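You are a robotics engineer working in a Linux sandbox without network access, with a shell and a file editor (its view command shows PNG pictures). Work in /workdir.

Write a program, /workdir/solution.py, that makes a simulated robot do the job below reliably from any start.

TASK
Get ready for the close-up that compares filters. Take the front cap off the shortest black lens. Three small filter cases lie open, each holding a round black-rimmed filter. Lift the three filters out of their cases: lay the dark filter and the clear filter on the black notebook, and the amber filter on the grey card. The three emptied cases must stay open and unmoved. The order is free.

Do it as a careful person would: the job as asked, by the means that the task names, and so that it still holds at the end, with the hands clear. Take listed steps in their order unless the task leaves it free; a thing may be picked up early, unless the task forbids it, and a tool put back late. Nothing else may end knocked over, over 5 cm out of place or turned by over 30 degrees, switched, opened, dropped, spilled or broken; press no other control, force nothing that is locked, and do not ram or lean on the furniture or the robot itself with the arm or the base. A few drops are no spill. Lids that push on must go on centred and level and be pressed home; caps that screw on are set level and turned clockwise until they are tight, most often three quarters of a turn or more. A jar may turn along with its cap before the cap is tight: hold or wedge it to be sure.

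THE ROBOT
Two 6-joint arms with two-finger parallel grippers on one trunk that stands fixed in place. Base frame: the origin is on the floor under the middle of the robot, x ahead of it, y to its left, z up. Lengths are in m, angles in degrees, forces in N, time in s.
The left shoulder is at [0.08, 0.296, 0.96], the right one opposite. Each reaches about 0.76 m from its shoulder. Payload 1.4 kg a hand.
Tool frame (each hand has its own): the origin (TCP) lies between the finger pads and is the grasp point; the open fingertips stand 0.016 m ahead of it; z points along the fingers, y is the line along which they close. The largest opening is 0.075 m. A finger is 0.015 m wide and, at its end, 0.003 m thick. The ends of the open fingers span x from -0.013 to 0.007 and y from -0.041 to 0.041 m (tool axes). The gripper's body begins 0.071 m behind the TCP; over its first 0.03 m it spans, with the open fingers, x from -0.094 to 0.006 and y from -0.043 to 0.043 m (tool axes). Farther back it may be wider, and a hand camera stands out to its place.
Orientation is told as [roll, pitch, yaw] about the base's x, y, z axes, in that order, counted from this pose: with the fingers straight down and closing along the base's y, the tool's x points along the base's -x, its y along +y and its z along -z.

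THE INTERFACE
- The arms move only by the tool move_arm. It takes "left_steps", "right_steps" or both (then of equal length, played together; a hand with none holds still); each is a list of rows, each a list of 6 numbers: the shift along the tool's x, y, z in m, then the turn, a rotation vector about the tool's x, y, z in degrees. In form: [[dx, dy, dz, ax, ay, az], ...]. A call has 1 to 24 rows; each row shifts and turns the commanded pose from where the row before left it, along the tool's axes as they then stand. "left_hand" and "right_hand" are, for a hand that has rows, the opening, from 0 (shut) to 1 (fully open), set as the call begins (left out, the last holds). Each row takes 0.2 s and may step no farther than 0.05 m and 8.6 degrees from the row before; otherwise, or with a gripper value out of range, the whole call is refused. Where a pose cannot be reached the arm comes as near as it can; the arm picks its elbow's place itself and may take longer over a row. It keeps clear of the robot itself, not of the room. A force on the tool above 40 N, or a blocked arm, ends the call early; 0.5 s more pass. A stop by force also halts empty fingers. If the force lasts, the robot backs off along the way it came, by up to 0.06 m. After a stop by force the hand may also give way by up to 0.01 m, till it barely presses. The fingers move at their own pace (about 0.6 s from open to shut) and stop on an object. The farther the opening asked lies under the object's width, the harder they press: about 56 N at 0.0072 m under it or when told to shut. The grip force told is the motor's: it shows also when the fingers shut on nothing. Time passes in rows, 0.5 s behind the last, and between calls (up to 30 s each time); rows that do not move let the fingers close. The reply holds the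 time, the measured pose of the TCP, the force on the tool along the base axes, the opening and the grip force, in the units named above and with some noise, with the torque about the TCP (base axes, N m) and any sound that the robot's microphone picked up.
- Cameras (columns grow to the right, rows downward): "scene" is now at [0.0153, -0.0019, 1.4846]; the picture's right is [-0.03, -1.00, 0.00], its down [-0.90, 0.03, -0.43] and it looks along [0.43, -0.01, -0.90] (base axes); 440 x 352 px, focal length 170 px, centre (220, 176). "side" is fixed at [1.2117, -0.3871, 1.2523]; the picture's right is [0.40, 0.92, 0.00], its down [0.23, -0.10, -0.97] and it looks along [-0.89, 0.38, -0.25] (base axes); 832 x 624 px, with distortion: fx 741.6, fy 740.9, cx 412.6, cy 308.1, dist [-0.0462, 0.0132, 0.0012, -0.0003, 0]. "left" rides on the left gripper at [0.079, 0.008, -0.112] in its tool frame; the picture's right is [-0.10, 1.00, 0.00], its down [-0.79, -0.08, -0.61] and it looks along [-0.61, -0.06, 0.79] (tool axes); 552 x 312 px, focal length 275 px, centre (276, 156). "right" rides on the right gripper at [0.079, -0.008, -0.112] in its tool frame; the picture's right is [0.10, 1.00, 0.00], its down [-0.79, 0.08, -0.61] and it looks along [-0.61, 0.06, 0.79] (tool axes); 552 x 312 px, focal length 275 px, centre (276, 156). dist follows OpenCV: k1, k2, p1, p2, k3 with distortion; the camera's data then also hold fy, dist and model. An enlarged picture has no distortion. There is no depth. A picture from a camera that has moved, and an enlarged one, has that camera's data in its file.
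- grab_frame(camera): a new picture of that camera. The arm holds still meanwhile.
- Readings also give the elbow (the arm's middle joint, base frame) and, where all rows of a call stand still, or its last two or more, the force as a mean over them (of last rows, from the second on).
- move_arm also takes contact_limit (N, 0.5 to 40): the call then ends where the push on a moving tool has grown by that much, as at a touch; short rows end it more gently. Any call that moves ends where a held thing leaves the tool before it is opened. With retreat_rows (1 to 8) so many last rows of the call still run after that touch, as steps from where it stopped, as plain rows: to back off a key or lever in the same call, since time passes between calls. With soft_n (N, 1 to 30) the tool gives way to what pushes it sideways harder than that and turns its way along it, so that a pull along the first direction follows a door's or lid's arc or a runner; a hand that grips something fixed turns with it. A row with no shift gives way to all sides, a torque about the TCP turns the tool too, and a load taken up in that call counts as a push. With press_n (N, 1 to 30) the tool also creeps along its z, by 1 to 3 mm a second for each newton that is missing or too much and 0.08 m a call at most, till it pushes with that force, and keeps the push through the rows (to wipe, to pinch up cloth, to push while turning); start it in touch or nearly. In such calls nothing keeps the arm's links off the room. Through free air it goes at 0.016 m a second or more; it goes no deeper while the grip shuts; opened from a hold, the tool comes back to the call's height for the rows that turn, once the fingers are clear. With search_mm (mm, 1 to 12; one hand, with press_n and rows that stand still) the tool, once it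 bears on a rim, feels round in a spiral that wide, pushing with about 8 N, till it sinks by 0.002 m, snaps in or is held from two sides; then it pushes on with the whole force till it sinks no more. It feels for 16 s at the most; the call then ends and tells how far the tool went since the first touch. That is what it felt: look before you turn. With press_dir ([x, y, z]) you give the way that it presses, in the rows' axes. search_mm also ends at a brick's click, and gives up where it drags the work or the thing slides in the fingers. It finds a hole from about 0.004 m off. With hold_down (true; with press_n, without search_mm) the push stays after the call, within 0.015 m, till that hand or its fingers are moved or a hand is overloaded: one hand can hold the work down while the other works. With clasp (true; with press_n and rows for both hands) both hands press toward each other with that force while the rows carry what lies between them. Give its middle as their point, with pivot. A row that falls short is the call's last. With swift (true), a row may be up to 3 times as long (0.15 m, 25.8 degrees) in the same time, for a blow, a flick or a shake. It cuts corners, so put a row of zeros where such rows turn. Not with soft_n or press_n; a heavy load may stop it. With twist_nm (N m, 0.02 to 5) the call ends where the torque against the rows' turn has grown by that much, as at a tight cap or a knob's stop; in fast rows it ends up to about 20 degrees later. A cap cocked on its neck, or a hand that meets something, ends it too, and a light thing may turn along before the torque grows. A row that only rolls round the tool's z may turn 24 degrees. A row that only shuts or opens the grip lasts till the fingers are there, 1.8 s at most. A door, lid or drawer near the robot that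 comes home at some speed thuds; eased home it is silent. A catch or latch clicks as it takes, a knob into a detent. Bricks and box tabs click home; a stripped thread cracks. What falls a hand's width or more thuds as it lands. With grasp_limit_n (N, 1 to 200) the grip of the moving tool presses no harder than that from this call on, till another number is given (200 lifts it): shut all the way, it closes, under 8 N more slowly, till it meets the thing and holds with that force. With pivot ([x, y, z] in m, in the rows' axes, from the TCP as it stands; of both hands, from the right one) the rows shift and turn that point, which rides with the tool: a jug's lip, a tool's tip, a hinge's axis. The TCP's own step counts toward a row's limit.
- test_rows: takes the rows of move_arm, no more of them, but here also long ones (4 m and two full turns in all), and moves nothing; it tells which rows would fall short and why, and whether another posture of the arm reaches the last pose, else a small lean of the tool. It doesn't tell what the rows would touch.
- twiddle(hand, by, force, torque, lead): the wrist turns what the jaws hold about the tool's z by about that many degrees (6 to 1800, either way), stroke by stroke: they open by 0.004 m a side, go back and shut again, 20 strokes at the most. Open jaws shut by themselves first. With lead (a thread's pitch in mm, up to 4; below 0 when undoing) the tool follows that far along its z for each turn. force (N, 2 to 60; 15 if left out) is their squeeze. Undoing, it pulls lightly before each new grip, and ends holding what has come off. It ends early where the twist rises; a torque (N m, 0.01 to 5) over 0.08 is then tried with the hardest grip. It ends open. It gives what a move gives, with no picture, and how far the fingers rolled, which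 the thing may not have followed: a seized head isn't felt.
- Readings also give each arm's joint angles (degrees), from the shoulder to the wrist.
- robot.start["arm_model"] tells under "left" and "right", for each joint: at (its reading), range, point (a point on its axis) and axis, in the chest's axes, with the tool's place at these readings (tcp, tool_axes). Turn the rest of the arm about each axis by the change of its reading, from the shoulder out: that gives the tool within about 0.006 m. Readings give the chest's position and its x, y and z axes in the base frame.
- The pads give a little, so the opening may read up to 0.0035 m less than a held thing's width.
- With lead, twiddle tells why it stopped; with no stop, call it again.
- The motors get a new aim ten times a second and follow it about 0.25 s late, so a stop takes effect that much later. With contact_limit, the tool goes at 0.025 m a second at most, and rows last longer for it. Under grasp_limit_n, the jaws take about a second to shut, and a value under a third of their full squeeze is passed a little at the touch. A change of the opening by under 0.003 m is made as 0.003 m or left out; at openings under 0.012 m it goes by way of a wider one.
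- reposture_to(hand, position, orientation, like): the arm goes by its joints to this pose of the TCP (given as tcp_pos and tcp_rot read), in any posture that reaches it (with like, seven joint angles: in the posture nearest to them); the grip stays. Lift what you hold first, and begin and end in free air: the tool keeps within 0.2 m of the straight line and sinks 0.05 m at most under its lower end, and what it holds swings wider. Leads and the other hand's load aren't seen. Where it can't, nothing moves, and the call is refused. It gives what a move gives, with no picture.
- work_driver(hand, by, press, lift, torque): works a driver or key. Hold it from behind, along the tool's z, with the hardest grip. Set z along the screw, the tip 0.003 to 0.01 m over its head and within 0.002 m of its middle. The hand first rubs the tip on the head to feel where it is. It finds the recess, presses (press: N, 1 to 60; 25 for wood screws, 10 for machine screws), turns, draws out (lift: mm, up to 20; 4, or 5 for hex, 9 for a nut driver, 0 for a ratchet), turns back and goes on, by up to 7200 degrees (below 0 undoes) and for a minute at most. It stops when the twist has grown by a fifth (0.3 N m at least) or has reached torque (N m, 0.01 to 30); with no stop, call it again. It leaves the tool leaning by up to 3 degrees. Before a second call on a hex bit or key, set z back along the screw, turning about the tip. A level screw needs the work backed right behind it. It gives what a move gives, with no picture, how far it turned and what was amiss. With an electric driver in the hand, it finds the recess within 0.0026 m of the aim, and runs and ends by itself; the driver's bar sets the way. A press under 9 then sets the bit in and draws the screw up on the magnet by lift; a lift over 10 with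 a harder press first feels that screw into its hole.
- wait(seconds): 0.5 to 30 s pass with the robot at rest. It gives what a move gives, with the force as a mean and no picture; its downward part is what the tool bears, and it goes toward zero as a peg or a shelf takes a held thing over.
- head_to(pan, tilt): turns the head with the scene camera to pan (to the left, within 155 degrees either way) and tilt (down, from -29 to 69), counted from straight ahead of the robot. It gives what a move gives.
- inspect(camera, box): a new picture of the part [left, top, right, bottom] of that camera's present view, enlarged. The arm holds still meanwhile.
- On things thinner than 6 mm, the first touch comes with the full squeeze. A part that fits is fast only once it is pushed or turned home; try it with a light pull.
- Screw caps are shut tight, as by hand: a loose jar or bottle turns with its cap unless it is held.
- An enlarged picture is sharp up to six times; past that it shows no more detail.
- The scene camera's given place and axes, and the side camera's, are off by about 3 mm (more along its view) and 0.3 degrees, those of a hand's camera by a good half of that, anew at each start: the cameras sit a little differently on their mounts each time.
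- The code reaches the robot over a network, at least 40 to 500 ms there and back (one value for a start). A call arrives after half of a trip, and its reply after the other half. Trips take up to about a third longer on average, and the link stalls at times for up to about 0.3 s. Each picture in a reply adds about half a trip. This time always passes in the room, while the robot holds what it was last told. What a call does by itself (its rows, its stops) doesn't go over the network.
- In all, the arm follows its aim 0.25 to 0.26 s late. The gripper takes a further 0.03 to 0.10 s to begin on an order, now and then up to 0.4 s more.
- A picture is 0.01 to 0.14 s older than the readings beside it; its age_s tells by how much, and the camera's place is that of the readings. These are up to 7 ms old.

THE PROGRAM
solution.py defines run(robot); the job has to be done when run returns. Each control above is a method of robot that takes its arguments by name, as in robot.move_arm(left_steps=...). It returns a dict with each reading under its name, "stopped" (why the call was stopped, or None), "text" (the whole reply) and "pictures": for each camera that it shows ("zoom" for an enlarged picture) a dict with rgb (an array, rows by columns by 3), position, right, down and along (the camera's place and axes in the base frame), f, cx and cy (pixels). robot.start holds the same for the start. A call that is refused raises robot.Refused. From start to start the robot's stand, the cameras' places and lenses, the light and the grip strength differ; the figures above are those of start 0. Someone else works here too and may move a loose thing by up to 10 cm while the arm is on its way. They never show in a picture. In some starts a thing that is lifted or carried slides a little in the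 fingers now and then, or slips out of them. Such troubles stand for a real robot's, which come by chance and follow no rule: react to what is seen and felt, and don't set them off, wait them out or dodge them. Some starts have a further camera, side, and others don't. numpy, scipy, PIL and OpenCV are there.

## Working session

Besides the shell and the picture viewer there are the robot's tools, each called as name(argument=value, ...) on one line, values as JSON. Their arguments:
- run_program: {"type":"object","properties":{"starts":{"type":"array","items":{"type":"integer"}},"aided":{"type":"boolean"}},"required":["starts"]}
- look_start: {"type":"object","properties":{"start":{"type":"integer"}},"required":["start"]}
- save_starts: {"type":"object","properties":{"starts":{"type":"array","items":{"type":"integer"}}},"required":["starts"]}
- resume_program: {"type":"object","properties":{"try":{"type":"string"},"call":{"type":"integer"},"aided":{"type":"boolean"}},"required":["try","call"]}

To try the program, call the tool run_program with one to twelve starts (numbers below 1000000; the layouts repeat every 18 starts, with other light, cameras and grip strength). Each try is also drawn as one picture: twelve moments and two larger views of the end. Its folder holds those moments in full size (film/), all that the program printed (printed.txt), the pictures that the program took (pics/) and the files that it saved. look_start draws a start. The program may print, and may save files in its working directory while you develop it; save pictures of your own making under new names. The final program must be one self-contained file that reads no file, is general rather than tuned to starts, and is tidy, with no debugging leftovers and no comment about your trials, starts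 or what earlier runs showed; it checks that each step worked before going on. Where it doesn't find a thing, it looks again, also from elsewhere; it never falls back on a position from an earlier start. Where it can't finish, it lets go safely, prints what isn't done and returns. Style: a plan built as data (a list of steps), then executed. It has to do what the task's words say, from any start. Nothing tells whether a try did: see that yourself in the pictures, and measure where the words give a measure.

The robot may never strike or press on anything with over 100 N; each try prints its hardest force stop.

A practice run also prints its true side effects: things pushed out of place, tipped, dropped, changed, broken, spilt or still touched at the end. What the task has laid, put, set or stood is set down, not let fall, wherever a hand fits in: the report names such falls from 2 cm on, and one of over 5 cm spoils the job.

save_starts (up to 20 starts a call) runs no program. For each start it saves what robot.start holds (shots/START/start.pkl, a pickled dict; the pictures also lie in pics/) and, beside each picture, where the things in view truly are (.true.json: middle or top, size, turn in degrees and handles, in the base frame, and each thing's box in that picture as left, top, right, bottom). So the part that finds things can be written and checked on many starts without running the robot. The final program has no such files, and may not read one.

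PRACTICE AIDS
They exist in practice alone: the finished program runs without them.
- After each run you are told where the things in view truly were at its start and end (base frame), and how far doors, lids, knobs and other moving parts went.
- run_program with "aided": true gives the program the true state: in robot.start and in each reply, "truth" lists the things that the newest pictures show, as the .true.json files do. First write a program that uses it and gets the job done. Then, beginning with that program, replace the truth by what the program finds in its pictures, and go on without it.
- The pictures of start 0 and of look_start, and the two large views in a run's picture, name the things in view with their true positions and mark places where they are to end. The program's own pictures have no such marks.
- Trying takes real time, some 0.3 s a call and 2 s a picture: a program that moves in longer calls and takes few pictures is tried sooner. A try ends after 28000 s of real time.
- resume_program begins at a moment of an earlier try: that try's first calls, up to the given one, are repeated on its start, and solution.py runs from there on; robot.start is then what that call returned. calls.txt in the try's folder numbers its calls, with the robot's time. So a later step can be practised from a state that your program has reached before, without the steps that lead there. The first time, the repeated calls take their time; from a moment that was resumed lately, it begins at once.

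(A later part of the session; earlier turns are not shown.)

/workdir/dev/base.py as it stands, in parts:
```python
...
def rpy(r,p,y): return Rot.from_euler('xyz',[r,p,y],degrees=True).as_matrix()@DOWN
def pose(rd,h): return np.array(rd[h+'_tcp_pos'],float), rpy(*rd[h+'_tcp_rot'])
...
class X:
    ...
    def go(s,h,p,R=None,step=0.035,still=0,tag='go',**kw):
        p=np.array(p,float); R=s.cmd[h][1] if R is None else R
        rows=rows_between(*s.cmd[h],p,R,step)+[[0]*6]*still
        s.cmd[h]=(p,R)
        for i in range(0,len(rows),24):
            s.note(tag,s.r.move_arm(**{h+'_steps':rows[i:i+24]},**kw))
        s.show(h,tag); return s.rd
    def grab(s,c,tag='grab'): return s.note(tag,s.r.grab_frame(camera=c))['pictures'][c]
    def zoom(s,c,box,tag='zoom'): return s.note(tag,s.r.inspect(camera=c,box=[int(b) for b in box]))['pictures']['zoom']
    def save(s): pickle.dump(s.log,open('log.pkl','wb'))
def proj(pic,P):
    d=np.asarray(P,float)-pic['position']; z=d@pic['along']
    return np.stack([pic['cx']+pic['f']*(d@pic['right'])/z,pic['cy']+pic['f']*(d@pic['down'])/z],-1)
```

View /tmp/a.png

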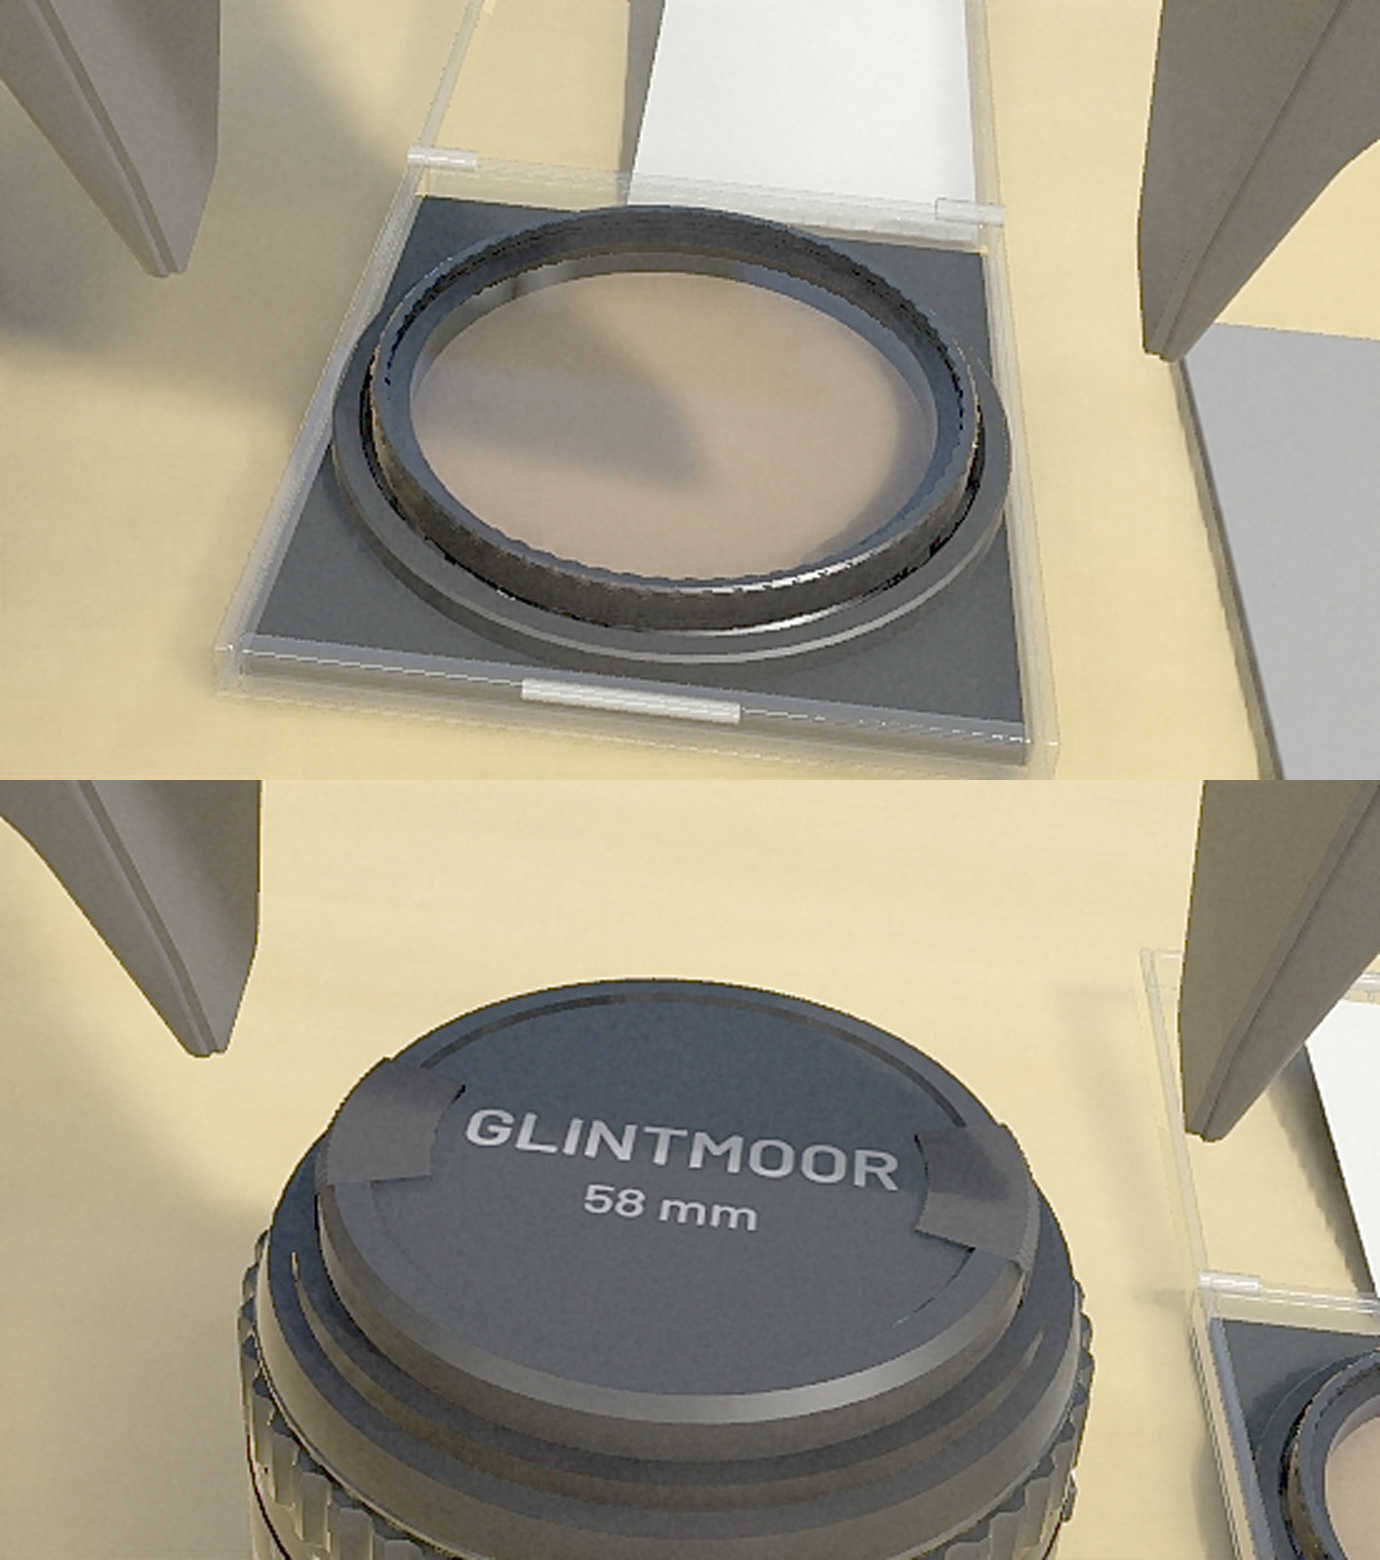

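```bash
cd /workdir; cat > /tmp/fit0.py <<'E'
import sys;sys.path.insert(0,'dev')
from base import *
from scipy.optimize import least_squares
L=pickle.load(open('runs/004_start0/log.pkl','rb'))
Z=[(r['pictures']['zoom'],r) for t,r,c in L if t=='zoom']
pic,rd=Z[7]
def uv(x,y): return np.array([552-(x+.5)/2.5,312-(y+.5)/2.5])
C=np.array([0.51,-0.22,0.9])
def cam(pic,v):
    R=Rot.from_rotvec(v[3:6]).as_matrix(); q=dict(pic)
    for k in('right','down','along'): q[k]=R@pic[k]
    q['position']=pic['position']+v[:3]; return q
t=np.linspace(0,2*np.pi,2000)
def circ(r,z,c=(0,0)): return C+np.c_[c[0]+r*np.cos(t),c[1]+r*np.sin(t),z+0*t]
def res(v):
    q=cam(pic,v); a,b,hp,rs,hs,hk=v[6:]
    out=[]
    for P,p in(([-.039,.0355,.007],(216,648)),([-.039,.0355,0],(218,695)),([-.039,-.0355,.007],(1058,745)),([.039,.0355,.007],(409,160)),([.039,-.0355,.007],(1004,216)),
        ([a,b,hp],(421,197)),([a,-b,hp],(982,254)),([-a,b,hp],(240,660)),([-a,-b,hp],(1026,757))):
        out+=list(proj(q,C+P)-uv(*p))
    for (r,z),ps in(((.03,.01),[(371,385),(660,206),(978,430),(690,593),(500,236),(850,256),(480,533),(880,545)]),((rs,hs),[(333,420),(1011,450),(690,660),(450,588),(900,618)]),((.03,hk),[(690,631),(520,593)])):
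        c=proj(q,circ(r,z))
        for p in ps: out.append(np.linalg.norm(c-uv(*p),axis=1).min())
    return np.array(out)
s=least_squares(res,[0,0,0,0,0,0,.037,.033,.002,.034,.005,.005],x_scale=0.001)
print(np.round(s.x[:3]*1000,1),np.degrees(s.x[3:6]),np.round(s.x[6:]*1000,2),np.round(s.fun,1))
q=cam(pic,s.x); im=cv2.resize((255*(pic['rgb'][...,::-1]/255.)**0.5).astype(np.uint8),None,fx=2.5,fy=2.5,interpolation=cv2.INTER_CUBIC)
a,b,hp,rs,hs,hk=s.x[6:]
for P,col in((circ(.03,.01),(0,0,255)),(circ(.028,.01),(0,255,255)),(circ(rs,hs),(0,255,0)),(circ(.026,hp),(255,0,255)),(C+[[a,b,hp],[a,-b,hp],[-a,-b,hp],[-a,b,hp]],(255,0,0))):
    cv2.polylines(im,[np.round((proj(q,P)*2.5-.5)*8).astype(np.int32)],True,col,1,cv2.LINE_AA,3)
cv2.imwrite('/tmp/a.png',im[::-1,::-1])
# fingertips in the tool frame
p,R=pose(rd,'right')
print('cam in tool',R.T@(pic['position']-p))
o=R.T@(pic['position']-p)
for x,y in((168,276),(1166,361),(186,270),(1146,352)):
    u=uv(x,y); d=R.T@(pic['along']+pic['right']*(u[0]-pic['cx'])/pic['f']+pic['down']*(u[1]-pic['cy'])/pic['f'])
    print(o+d*(0.016-o[2])/d[2])
E
python3 /tmp/fit0.py
```

```text
[-1.4  1.6  2.5] [-1.70037343  0.60111123  0.19396758] [37.07 33.79  3.03 34.17  6.18  5.35] [ 1.   2.1  0.1 -2.6 -0.2  0.4 -1.   1.   1.  -1.8 -0.5  0.7 -0.4 -0.7
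 -0.9 -0.6 -0.9  0.4  1.6  0.2  1.7  0.7  0.8  1.2  0.4  1.6  0.2  0.
  0.2  1.8  1.8  0.4  0.5]Traceback (most recent call last):
  File "/tmp/fit0.py", line 33, in <module>
    p,R=pose(rd,'right')
        ~~~~^^^^^^^^^^^^
  File "/workdir/dev/base.py", line 6, in pose
    def pose(rd,h): return np.array(rd[h+'_tcp_pos'],float), rpy(*rd[h+'_tcp_rot'])
                                    ~~^^^^^^^^^^^^^^
KeyError: 'right_tcp_pos'
```

View /tmp/a.png

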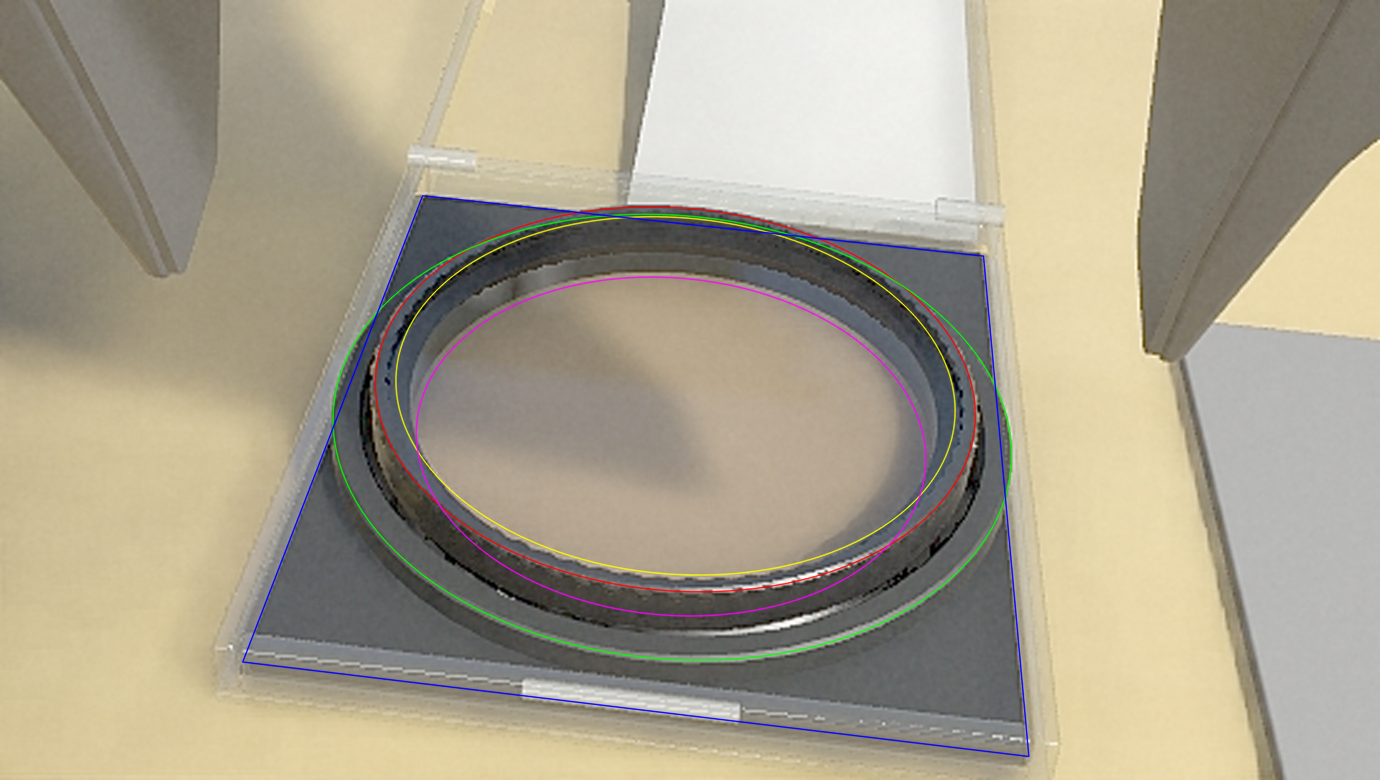

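```bash
cd /workdir; cat > /tmp/fing.py <<'E'
import sys;sys.path.insert(0,'dev')
from base import *
# warp each start's hand picture on to the tool plane x=0 ... show tips
for h in('left','right'):
    O=[]
    for s in range(18):
        d=pickle.load(open(f'shots/{s}/start.pkl','rb')); pic=d['pictures'][h]; p,R=pose(d,h)
        O.append(np.r_[R.T@(pic['position']-p),R.T@pic['along'],R.T@pic['right'],pic['f'],pic['cx'],pic['cy'],d[h+'_gripper_width']])
    print(h); print(np.round(np.array(O)[:6],4)); print(np.round(np.std(O,0),4))
ims=[]
for s in range(12):
    d=pickle.load(open(f'shots/{s}/start.pkl','rb')); ims.append(d['pictures']['right']['rgb'][::-1,::-1,::-1])
cv2.imwrite('/tmp/a.png',np.vstack([np.hstack(ims[i*3:i*3+3]) for i in range(3)]))
E
python3 /tmp/fing.py
```

```text
left
[[ 7.870e-02  8.200e-03 -1.132e-01 -6.100e-01 -5.910e-02  7.903e-01
  -9.790e-02  9.953e-01 -1.100e-03  2.750e+02  2.760e+02  1.560e+02
   7.510e-02]
 [ 7.880e-02  8.300e-03 -1.127e-01 -6.093e-01 -6.050e-02  7.907e-01
  -9.760e-02  9.952e-01  9.000e-04  2.750e+02  2.760e+02  1.560e+02
   7.510e-02]
 [ 7.830e-02  8.200e-03 -1.132e-01 -6.092e-01 -5.960e-02  7.908e-01
  -9.650e-02  9.953e-01  7.000e-04  2.750e+02  2.760e+02  1.560e+02
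   7.500e-02]
 [ 7.940e-02  8.200e-03 -1.129e-01 -6.087e-01 -6.010e-02  7.911e-01
  -9.760e-02  9.953e-01  5.000e-04  2.750e+02  2.760e+02  1.560e+02
   7.500e-02]
 [ 7.890e-02  8.400e-03 -1.128e-01 -6.102e-01 -5.940e-02  7.900e-01
  -9.670e-02  9.953e-01  2.000e-04  2.750e+02  2.760e+02  1.560e+02
   7.490e-02]
 [ 7.920e-02  7.000e-03 -1.129e-01 -6.090e-01 -6.020e-02  7.909e-01
  -9.730e-02  9.953e-01  9.000e-04  2.750e+02  2.760e+02  1.560e+02
   7.500e-02]]
[0.0005 0.0005 0.0002 0.0006 0.0008 0.0004 0.0005 0.0001 0.0009 0.
 0.     0.     0.0001]
right
[[ 7.900e-02 -8.000e-03 -1.127e-01 -6.095e-01  5.820e-02  7.906e-01
   9.590e-02  9.954e-01  6.000e-04  2.750e+02  2.760e+02  1.560e+02
   7.510e-02]
 [ 7.940e-02 -7.800e-03 -1.126e-01 -6.102e-01  5.840e-02  7.901e-01
   9.690e-02  9.953e-01  1.300e-03  2.750e+02  2.760e+02  1.560e+02
   7.510e-02]
 [ 7.950e-02 -8.000e-03 -1.127e-01 -6.088e-01  6.030e-02  7.910e-01
   9.860e-02  9.951e-01  1.000e-04  2.750e+02  2.760e+02  1.560e+02
   7.500e-02]
 [ 7.890e-02 -7.800e-03 -1.125e-01 -6.080e-01  5.840e-02  7.918e-01
   9.660e-02  9.953e-01  1.000e-03  2.750e+02  2.760e+02  1.560e+02
   7.500e-02]
 [ 7.910e-02 -8.200e-03 -1.126e-01 -6.096e-01  6.090e-02  7.904e-01
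   9.850e-02  9.952e-01 -8.000e-04  2.750e+02  2.760e+02  1.560e+02
   7.490e-02]
 [ 7.890e-02 -7.400e-03 -1.129e-01 -6.082e-01  5.980e-02  7.915e-01
   9.810e-02  9.952e-01  2.000e-04  2.750e+02  2.760e+02  1.560e+02
   7.500e-02]]
[0.0002 0.0002 0.0001 0.0005 0.0009 0.0004 0.0008 0.0001 0.0009 0.
 0.     0.     0.0001]
```

View /tmp/a.png

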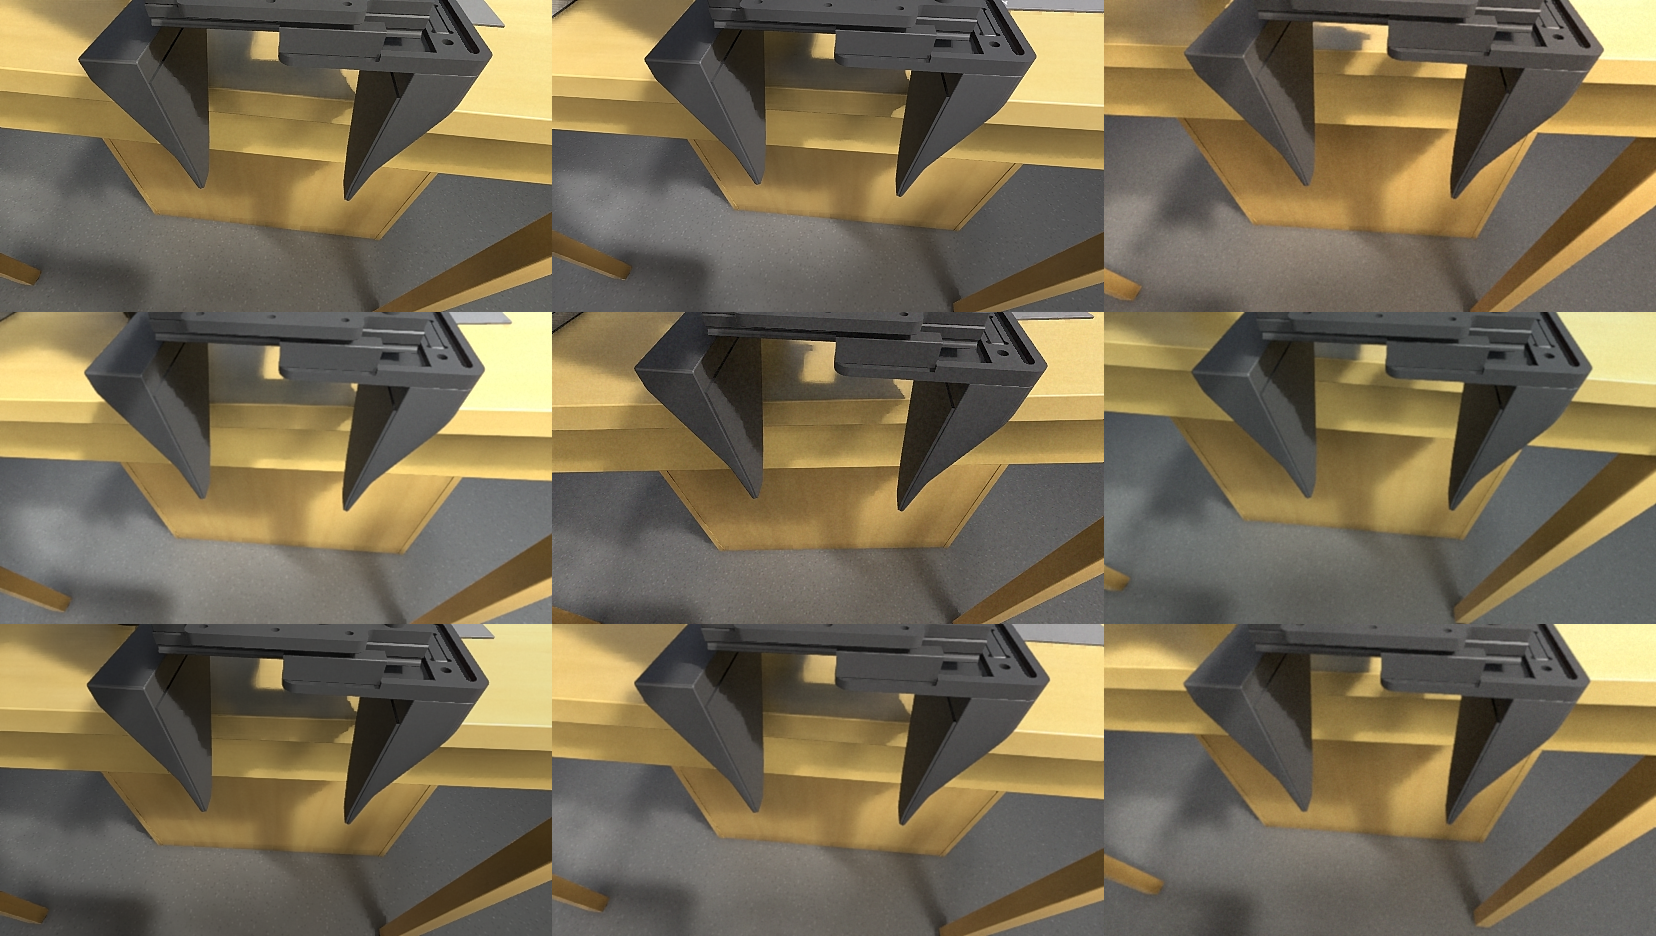

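```bash
cd /workdir; cat dev/base.py > solution.py; cat >> solution.py <<'E'
def run(robot):
    x=X(robot)
    try:
        for h,s in(('left',1),('right',-1)):
            p,R=x.cmd[h]
            x.go(h,p+[0,0,0.12],rpy(0,0,0))
            x.go(h,[0.52,s*0.28,1.03],rpy(0,-35,0),still=2)
            for o in(1,0.88,0.5,0.1):
                x.go(h,x.cmd[h][0],still=3,**{h+'_hand':o})
                x.grab(h,'fg'); x.zoom(h,[166,90,386,214],'fz')
            x.go(h,x.cmd[h][0],still=3,**{h+'_hand':1})
        h='left'
        pic=x.grab('side','side'); u,v=proj(pic,x.cmd[h][0]); x.zoom('side',[u-90,v-90,u+60,v+30],'sidez')
        x.go(h,[0.50,0.26,0.945],rpy(0,-28,0),still=2,left_hand=0.88)
        x.zoom(h,[166,50,386,174],'small')
        for ax in(1,0,2):
            for d in(1,1,1,1,2,-1,-1,-1,-1,-2,-2,-2,4):
                p=x.cmd[h][0].copy(); p[ax]+=d*0.001
                x.go(h,p,still=1,tag='small%d'%ax)
                if abs(d)>1: x.zoom(h,[166,50,386,174],'small')
        print(x.rd['text'])
        x.go(h,[0.43,0.26,0.945]); x.go(h,[0.43,0.26,0.925],still=2)
        for i in range(12):
            x.go(h,x.cmd[h][0]-[0,0,0.002],still=2,tag='touch')
        x.zoom(h,[166,50,386,174],'touch')
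        x.go(h,[0.43,0.26,0.945])
        x.go(h,[0.43,0.26,0.90],step=0.004,contact_limit=3,tag='cl'); print(x.rd['text'])
        x.go(h,x.cmd[h][0],still=2); x.go(h,x.cmd[h][0]+[0,0,0.03],still=2)
    finally: x.save()
E
```

```text
(no output)
```

run_program(starts=[0])

```text
start 0: the program ran to its end; ended at 98 s after 107 calls; force stops 0; side effects: none; picture: runs/005_start0/film.png
truly, at the start (base frame, m): standard prime lens middle [0.48, -0.12, 0.936], turned -90.0 degrees; 58mm neutral density filter middle [0.511, 0.36, 0.907], turned 115.0 degrees; notebook middle [0.49, 0.1, 0.906], turned -90.0 degrees; 58mm UV filter middle [0.51, 0.26, 0.907], turned 55.0 degrees; 58mm warming filter middle [0.51, -0.22, 0.907], turned 115.0 degrees; plastic grey card middle [0.49, -0.34, 0.901], turned -90.0 degrees; 58mm UV filter case middle [0.51, 0.26, 0.904], turned 90.0 degrees; 58mm warming filter case middle [0.51, -0.22, 0.904], turned 90.0 degrees; standard prime rear cap middle [0.48, -0.12, 0.907], turned -90.0 degrees; standard lens focus ring middle [0.48, -0.12, 0.949], turned to 0.0 degrees (shut 0.0, open 110.0); standard prime front cap middle [0.48, -0.12, 0.965], turned -90.0 degrees; 58mm neutral density filter case middle [0.51, 0.36, 0.904], turned 90.0 degrees; 58mm UV filter case lid middle [0.589, 0.26, 0.905], turned to 175.0 degrees (shut 0.0, open 175.0); 58mm warming filter case lid middle [0.589, -0.22, 0.905], turned to 175.0 degrees (shut 0.0, open 175.0); 58mm neutral density filter case lid middle [0.589, 0.36, 0.905], turned to 175.0 degrees (shut 0.0, open 175.0)
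truly, at the end (base frame, m): standard prime lens middle [0.48, -0.12, 0.936], turned -90.0 degrees; 58mm neutral density filter middle [0.511, 0.36, 0.907], turned 115.0 degrees; notebook middle [0.49, 0.1, 0.906], turned -90.0 degrees; 58mm UV filter middle [0.51, 0.26, 0.907], turned 55.0 degrees; 58mm warming filter middle [0.51, -0.22, 0.907], turned 115.0 degrees; plastic grey card middle [0.49, -0.34, 0.901], turned -90.0 degrees; 58mm UV filter case middle [0.51, 0.26, 0.904], turned 90.0 degrees; 58mm neutral density filter case middle [0.51, 0.36, 0.904], turned 90.0 degrees; 58mm warming filter case middle [0.51, -0.22, 0.904], turned 90.0 degrees; 58mm warming filter case lid middle [0.589, -0.22, 0.905], turned to 175.0 degrees (shut 0.0, open 175.0); 58mm UV filter case lid middle [0.589, 0.26, 0.905], turned to 175.0 degrees (shut 0.0, open 175.0); standard prime front cap middle [0.48, -0.12, 0.965], turned -90.0 degrees; standard lens focus ring middle [0.48, -0.12, 0.949], turned to 0.0 degrees (shut 0.0, open 110.0); 58mm neutral density filter case lid middle [0.589, 0.36, 0.905], turned to 175.0 degrees (shut 0.0, open 175.0); standard prime rear cap middle [0.48, -0.12, 0.907], turned -90.0 degrees; 77mm polarizing filter case lid middle [0.811, -0.155, 0.923], turned to -0.0 degrees (shut 0.0, open 175.0)
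truly, parts that move: standard lens focus ring turns from 0 (shut) to 110 (open) degrees: 0 at the start, 0 to 0 on the way, 0 at the end; 58mm UV filter case lid turns from 0 (shut) to 175 (open) degrees: 175 at the start, 175 to 175 on the way, 175 at the end; 58mm warming filter case lid turns from 0 (shut) to 175 (open) degrees: 175 at the start, 175 to 175 on the way, 175 at the end; 58mm neutral density filter case lid turns from 0 (shut) to 175 (open) degrees: 175 at the start, 175 to 175 on the way, 175 at the end; 58mm polarizing filter case lid turns from 0 (shut) to 175 (open) degrees: -0 at the start, -0 to -0 on the way, -0 at the end; 77mm polarizing filter case lid turns from 0 (shut) to 175 (open) degrees: -0 at the start, -0 to -0 on the way, -0 at the end
112.0, 32.1, 92.8, 5.7] None []
touch left t 88.8 cmd [0.43  0.26  0.907] pos [0.4313, 0.2593, 0.9231] [-0.4, -29.0, -0.2] F [0.3, 1.2, 9.3] w 0.0658 0.0 q [6.8, 7.1, 0.0, 112.2, 31.8, 92.8, 5.7] None []
touch left t 90.0 cmd [0.43  0.26  0.905] pos [0.4313, 0.2593, 0.9229] [-0.4, -29.2, -0.2] F [0.2, 1.2, 11.1] w 0.0658 0.0 q [6.8, 7.0, 0.0, 112.4, 31.6, 92.8, 5.7] None []
touch left t 91.3 cmd [0.43  0.26  0.903] pos [0.4312, 0.2595, 0.9229] [-0.4, -29.3, -0.2] F [-1.4, 0.6, 12.7] w 0.0658 0.2 q [6.8, 6.8, 0.0, 112.7, 31.3, 92.8, 5.7] None []
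touch left t 92.5 cmd [0.43  0.26  0.901] pos [0.4312, 0.26, 0.9227] [-0.5, -29.5, -0.1] F [-1.3, 1.3, 13.5] w 0.0658 0.1 q [6.7, 6.7, 0.0, 112.9, 31.0, 92.8, 5.7] None []
go left t 93.8 cmd [0.43  0.26  0.945] pos [0.4289, 0.2595, 0.9421] [-0.3, -27.9, -0.3] F [-5.4, 1.1, -3.5] w 0.0661 0.1 q [6.8, 6.5, 0.0, 108.0, 37.7, 92.8, 5.8] None []
cl left t 95.2 cmd [0.43 0.26 0.9 ] pos [0.4295, 0.2603, 0.9413] [-0.3, -28.0, -0.2] F [-2.7, 0.3, -1.3] w 0.0661 0.1 q [6.7, 6.6, 0.0, 108.1, 37.5, 92.7, 5.8] stopped in row 3 (left hand): the force on the tool changed by as much as was asked; the commanded pose now lies on the row's line, as far along as the tool got []
time_s: 95.2
left_tcp_pos: [0.4295, 0.2603, 0.9413]
left_tcp_rot: [-0.3, -28.0, -0.2]
left_ft_force: [-2.7, 0.3, -1.3]
left_ft_torque: [-0.03, 0.01, -0.02]
left_gripper_width: 0.0661
left_finger_force: 0.1
left_joint angles: [6.7, 6.6, 0.0, 108.1, 37.5, 92.7, 5.8]
left_elbow: [0.11, 0.2939, 1.222]
right_tcp_pos: [0.5187, -0.2796, 1.0303]
right_tcp_rot: [0.0, -34.9, -0.1]
right_ft_force: [1.9, 0.9, 1.9]
right_ft_torque: [-0.05, 0.03, -0.01]
right_gripper_width: 0.0751
right_finger_force: 0.1
right_joint angles: [3.0, 19.8, 0.0, 73.9, 51.4, 91.8, 2.5]
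right_elbow: [0.1691, -0.2939, 1.208]
left joints allow a turn about the tool's z of: [130.0, -110.0]
chest position: [0.0, -0.0002, 0.96]
chest axes: [[1.0, 0.0, 0.0], [0.0, 1.0, 0.0], [0.0, 0.0, 1.0]]
head pan, tilt: [-1.8, 64.4]
stopped in row 3 (left hand): the force on the tool changed by as much as was asked; the commanded pose now lies on the row's line, as far along as the tool got
go left t 96.4 cmd [0.43 0.26 0.9 ] pos [0.4301, 0.2605, 0.9423] [0.1, -28.1, 0.0] F [-1.5, 1.7, -1.2] w 0.0661 0.1 q [6.9, 6.6, 0.0, 107.9, 37.5, 93.3, 6.0] None []
go left t 97.7 cmd [0.43 0.26 0.93] pos [0.4296, 0.2607, 0.9667] [0.2, -27.2, -0.1] F [-0.5, 0.8, -2.1] w 0.0661 0.1 q [6.8, 6.6, 0.0, 102.2, 44.2, 93.3, 6.0] None []
```

```bash
cd /workdir; grep -E '^(small|touch)' runs/005_start0/printed.txt | sed 's/ left t//; s/w 0.06.* q/q/; s/None \[\]//' | cut -c1-150; python3 -c "
import cv2,numpy as np,pickle
L=pickle.load(open('runs/005_start0/log.pkl','rb'))
z=[list(r['pictures'].values())[0]['rgb'][::-1,::-1,::-1] for t,r,c in L if t in('fz','touch') and r.get('pictures')]
s=[list(r['pictures'].values())[0]['rgb'][:,:,::-1] for t,r,c in L if t=='sidez'][0]
cv2.imwrite('/tmp/a.png',np.vstack([np.hstack(z[i*3:i*3+3]) for i in range(3)])); cv2.imwrite('/tmp/b.png',s)"
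```

```text
small1 31.2 cmd [0.5   0.261 0.945] pos [0.5, 0.262, 0.951] [-0.3, -28.7, -0.2] F [-3.2, 1.0, -0.2] q [5.3, 20.8, 0.0, 88.4, 42.1, 92.2, 4.5] 
small1 32.3 cmd [0.5   0.262 0.945] pos [0.5002, 0.2626, 0.9508] [-0.3, -28.8, -0.1] F [-1.3, 0.0, 2.1] q [5.2, 20.8, 0.0, 88.4, 42.1, 92.2, 4.5] 
small1 33.4 cmd [0.5   0.263 0.945] pos [0.4993, 0.2629, 0.9498] [-0.3, -28.6, -0.1] F [0.5, 0.4, 2.3] q [5.2, 20.8, 0.0, 88.7, 42.0, 92.2, 4.5] 
small1 34.5 cmd [0.5   0.264 0.945] pos [0.4993, 0.2632, 0.9497] [-0.3, -28.6, -0.1] F [-0.3, 0.9, 1.5] q [5.2, 20.8, 0.0, 88.7, 42.0, 92.2, 4.5] 
small1 35.5 cmd [0.5   0.266 0.945] pos [0.4996, 0.2641, 0.9495] [-0.3, -28.6, 0.0] F [-0.7, -0.5, 0.9] q [5.0, 20.8, 0.0, 88.7, 42.0, 92.1, 4.4] 
small1 36.9 cmd [0.5   0.265 0.945] pos [0.4995, 0.2639, 0.9495] [-0.3, -28.6, 0.0] F [-1.1, -0.6, 1.1] q [5.1, 20.8, 0.0, 88.7, 42.0, 92.2, 4.5] 
small1 37.9 cmd [0.5   0.264 0.945] pos [0.4993, 0.2633, 0.9495] [-0.3, -28.6, -0.1] F [-1.5, 0.7, 1.1] q [5.1, 20.8, 0.0, 88.7, 42.0, 92.2, 4.5] 
small1 39.0 cmd [0.5   0.263 0.945] pos [0.4993, 0.2629, 0.9495] [-0.3, -28.6, -0.1] F [0.2, 0.6, 0.1] q [5.2, 20.8, 0.0, 88.7, 42.0, 92.2, 4.5] 
small1 40.0 cmd [0.5   0.262 0.945] pos [0.4992, 0.262, 0.9492] [-0.3, -28.6, -0.2] F [-0.5, 0.7, 0.4] q [5.3, 20.8, 0.0, 88.7, 42.0, 92.2, 4.5] 
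small1 41.1 cmd [0.5   0.26  0.945] pos [0.4991, 0.2605, 0.9493] [-0.3, -28.6, -0.2] F [-0.3, 1.0, 1.2] q [5.5, 20.8, 0.0, 88.7, 42.0, 92.2, 4.7] 
small1 42.3 cmd [0.5   0.258 0.945] pos [0.499, 0.2592, 0.9489] [-0.3, -28.5, -0.2] F [-2.6, 1.3, 0.7] q [5.7, 20.9, 0.0, 88.7, 42.0, 92.3, 4.8] 
small1 43.6 cmd [0.5   0.256 0.945] pos [0.4989, 0.257, 0.9487] [-0.3, -28.5, -0.2] F [-2.2, 0.2, 0.1] q [6.0, 20.9, 0.0, 88.7, 42.0, 92.4, 5.1] 
small1 44.9 cmd [0.5   0.26  0.945] pos [0.4989, 0.2589, 0.9489] [-0.3, -28.5, -0.1] F [-1.9, 0.1, 0.6] q [5.8, 20.9, 0.0, 88.7, 42.0, 92.4, 5.0] 
small0 46.2 cmd [0.501 0.26  0.945] pos [0.499, 0.259, 0.9474] [-0.3, -28.3, -0.1] F [-3.4, -0.7, 0.3] q [5.7, 21.1, 0.0, 88.7, 42.0, 92.4, 5.0] 
small0 47.2 cmd [0.502 0.26  0.945] pos [0.4997, 0.2591, 0.9473] [-0.3, -28.3, 0.0] F [-3.8, 0.6, -1.8] q [5.7, 21.3, 0.0, 88.5, 42.0, 92.4, 5.0] 
small0 48.3 cmd [0.503 0.26  0.945] pos [0.5009, 0.2591, 0.9466] [-0.3, -28.3, 0.0] F [-4.1, 1.0, -1.2] q [5.7, 21.5, 0.0, 88.3, 42.0, 92.4, 5.0] 
small0 49.4 cmd [0.504 0.26  0.945] pos [0.5025, 0.2588, 0.9465] [-0.3, -28.4, 0.0] F [-4.9, -0.2, -1.2] q [5.7, 21.8, 0.0, 87.9, 41.9, 92.4, 5.0] 
small0 50.4 cmd [0.506 0.26  0.945] pos [0.5052, 0.2587, 0.9474] [-0.3, -28.6, 0.0] F [-4.9, 0.2, -0.7] q [5.7, 22.2, 0.0, 87.2, 42.0, 92.4, 5.0] 
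small0 51.7 cmd [0.505 0.26  0.945] pos [0.5052, 0.2591, 0.9475] [-0.3, -28.7, 0.0] F [-2.6, -0.5, 0.4] q [5.7, 22.2, 0.0, 87.2, 42.0, 92.4, 5.0] 
small0 52.8 cmd [0.504 0.26  0.945] pos [0.5052, 0.2589, 0.9476] [-0.3, -28.7, 0.0] F [-1.0, 0.6, -0.3] q [5.7, 22.2, 0.0, 87.2, 42.0, 92.4, 5.0] 
small0 53.8 cmd [0.503 0.26  0.945] pos [0.5038, 0.2591, 0.9454] [-0.3, -28.3, 0.0] F [-1.1, -0.6, -1.0] q [5.7, 22.2, 0.0, 87.6, 42.0, 92.4, 5.0] 
small0 54.9 cmd [0.502 0.26  0.945] pos [0.5034, 0.2589, 0.9452] [-0.3, -28.2, 0.0] F [2.9, -1.1, 1.2] q [5.7, 22.2, 0.0, 87.6, 42.0, 92.4, 5.0] 
small0 56.0 cmd [0.5   0.26  0.945] pos [0.5007, 0.2592, 0.9423] [-0.2, -27.7, -0.1] F [3.5, -0.7, 0.7] q [5.7, 22.2, 0.0, 88.2, 42.1, 92.4, 5.0] 
small0 57.3 cmd [0.498 0.26  0.945] pos [0.4987, 0.2595, 0.9406] [-0.2, -27.4, -0.1] F [4.7, -0.2, 0.8] q [5.7, 22.0, 0.0, 88.7, 42.0, 92.4, 5.0] 
small0 58.5 cmd [0.496 0.26  0.945] pos [0.4957, 0.2596, 0.9405] [-0.2, -27.4, -0.1] F [4.0, -1.1, 2.4] q [5.7, 21.4, 0.0, 89.6, 41.8, 92.4, 5.0] 
small0 59.8 cmd [0.5   0.26  0.945] pos [0.4981, 0.2597, 0.9434] [-0.2, -27.9, 0.0] F [0.3, -0.4, -0.4] q [5.7, 21.4, 0.0, 89.1, 41.7, 92.4, 5.0] 
small2 61.1 cmd [0.5   0.26  0.946] pos [0.4988, 0.2595, 0.9443] [-0.2, -28.0, -0.1] F [-1.7, 0.3, -1.8] q [5.7, 21.4, 0.0, 88.9, 41.8, 92.4, 5.0] 
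small2 62.2 cmd [0.5   0.26  0.947] pos [0.4995, 0.2595, 0.9455] [-0.3, -28.1, 0.0] F [-3.4, 0.0, -1.6] q [5.7, 21.4, 0.0, 88.7, 41.9, 92.4, 5.0] 
small2 63.2 cmd [0.5   0.26  0.948] pos [0.4994, 0.2593, 0.9456] [-0.2, -28.1, -0.1] F [-3.3, 1.0, -1.6] q [5.7, 21.4, 0.0, 88.6, 41.9, 92.4, 5.0] 
small2 64.3 cmd [0.5   0.26  0.949] pos [0.4995, 0.2591, 0.9467] [-0.2, -28.1, -0.1] F [-3.0, 1.5, -2.0] q [5.7, 21.4, 0.0, 88.3, 42.3, 92.4, 5.0] 
small2 65.3 cmd [0.5   0.26  0.951] pos [0.4996, 0.2593, 0.9486] [-0.2, -28.1, 0.0] F [-2.6, 1.2, -1.6] q [5.7, 21.4, 0.0, 87.9, 42.7, 92.4, 5.0] 
small2 66.6 cmd [0.5  0.26 0.95] pos [0.4997, 0.2593, 0.9487] [-0.2, -28.1, 0.0] F [-3.1, -0.4, -0.8] q [5.7, 21.4, 0.0, 87.9, 42.7, 92.4, 5.0] 
small2 67.7 cmd [0.5   0.26  0.949] pos [0.4997, 0.259, 0.9487] [-0.2, -28.2, -0.1] F [0.6, -0.1, -0.5] q [5.7, 21.4, 0.0, 87.9, 42.6, 92.4, 5.0] 
small2 68.7 cmd [0.5   0.26  0.948] pos [0.4998, 0.2594, 0.9487] [-0.3, -28.2, 0.0] F [1.7, -1.9, 1.7] q [5.7, 21.4, 0.0, 87.9, 42.6, 92.4, 5.0] 
small2 69.8 cmd [0.5   0.26  0.947] pos [0.5, 0.2589, 0.9484] [-0.3, -28.2, -0.1] F [1.9, -0.8, 1.7] q [5.7, 21.4, 0.0, 88.0, 42.5, 92.4, 5.0] 
small2 70.8 cmd [0.5   0.26  0.945] pos [0.4994, 0.2592, 0.9461] [-0.2, -28.2, -0.1] F [1.8, -0.8, 1.4] q [5.7, 21.4, 0.0, 88.5, 42.0, 92.4, 5.0] 
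small2 72.1 cmd [0.5   0.26  0.943] pos [0.4994, 0.2595, 0.9445] [-0.3, -28.2, 0.0] F [2.1, -0.2, 0.9] q [5.7, 21.4, 0.0, 88.9, 41.6, 92.4, 5.0] 
small2 73.6 cmd [0.5   0.26  0.941] pos [0.4999, 0.2593, 0.9436] [-0.3, -28.3, 0.0] F [2.0, 0.2, 2.2] q [5.7, 21.4, 0.0, 89.1, 41.3, 92.4, 5.0] 
small2 74.9 cmd [0.5   0.26  0.945] pos [0.4992, 0.2594, 0.9434] [-0.2, -28.1, -0.1] F [-2.1, 0.2, -1.5] q [5.7, 21.4, 0.0, 89.1, 41.5, 92.4, 5.0] 
touch 78.7 cmd [0.43  0.26  0.923] pos [0.4313, 0.2598, 0.9264] [-0.3, -28.5, -0.2] F [0.5, 0.4, 1.5] q [6.8, 7.3, 0.0, 111.0, 33.4, 92.8, 5.7] 
touch 80.0 cmd [0.43  0.26  0.921] pos [0.4307, 0.2597, 0.9244] [-0.3, -28.5, -0.2] F [0.0, 0.8, 2.0] q [6.8, 7.3, 0.0, 111.5, 32.9, 92.8, 5.7] 
touch 81.2 cmd [0.43  0.26  0.919] pos [0.4312, 0.2597, 0.9237] [-0.3, -28.6, -0.2] F [-0.4, 0.4, 1.7] q [6.8, 7.3, 0.0, 111.6, 32.6, 92.8, 5.7] 
touch 82.5 cmd [0.43  0.26  0.917] pos [0.4312, 0.2597, 0.9235] [-0.4, -28.6, -0.2] F [0.8, -0.1, 4.1] q [6.8, 7.3, 0.0, 111.6, 32.5, 92.8, 5.7] 
touch 83.7 cmd [0.43  0.26  0.915] pos [0.4313, 0.2596, 0.9233] [-0.4, -28.7, -0.2] F [1.2, 0.8, 5.8] q [6.8, 7.3, 0.0, 111.7, 32.5, 92.8, 5.7] 
touch 85.0 cmd [0.43  0.26  0.913] pos [0.4313, 0.2596, 0.9232] [-0.4, -28.7, -0.2] F [1.9, 0.7, 7.0] q [6.8, 7.3, 0.0, 111.7, 32.4, 92.8, 5.7] 
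touch 86.2 cmd [0.43  0.26  0.911] pos [0.4314, 0.2593, 0.9234] [-0.4, -28.7, -0.2] F [1.2, 0.2, 7.9] q [6.8, 7.3, 0.0, 111.8, 32.3, 92.8, 5.7] 
touch 87.5 cmd [0.43  0.26  0.909] pos [0.4313, 0.2593, 0.9232] [-0.4, -28.9, -0.2] F [1.3, -0.4, 9.2] q [6.8, 7.2, 0.0, 112.0, 32.1, 92.8, 5.7] 
touch 88.8 cmd [0.43  0.26  0.907] pos [0.4313, 0.2593, 0.9231] [-0.4, -29.0, -0.2] F [0.3, 1.2, 9.3] q [6.8, 7.1, 0.0, 112.2, 31.8, 92.8, 5.7] 
touch 90.0 cmd [0.43  0.26  0.905] pos [0.4313, 0.2593, 0.9229] [-0.4, -29.2, -0.2] F [0.2, 1.2, 11.1] q [6.8, 7.0, 0.0, 112.4, 31.6, 92.8, 5.7] 
touch 91.3 cmd [0.43  0.26  0.903] pos [0.4312, 0.2595, 0.9229] [-0.4, -29.3, -0.2] F [-1.4, 0.6, 12.7] q [6.8, 6.8, 0.0, 112.7, 31.3, 92.8, 5.7] 
touch 92.5 cmd [0.43  0.26  0.901] pos [0.4312, 0.26, 0.9227] [-0.5, -29.5, -0.1] F [-1.3, 1.3, 13.5] q [6.7, 6.7, 0.0, 112.9, 31.0, 92.8, 5.7] 
```

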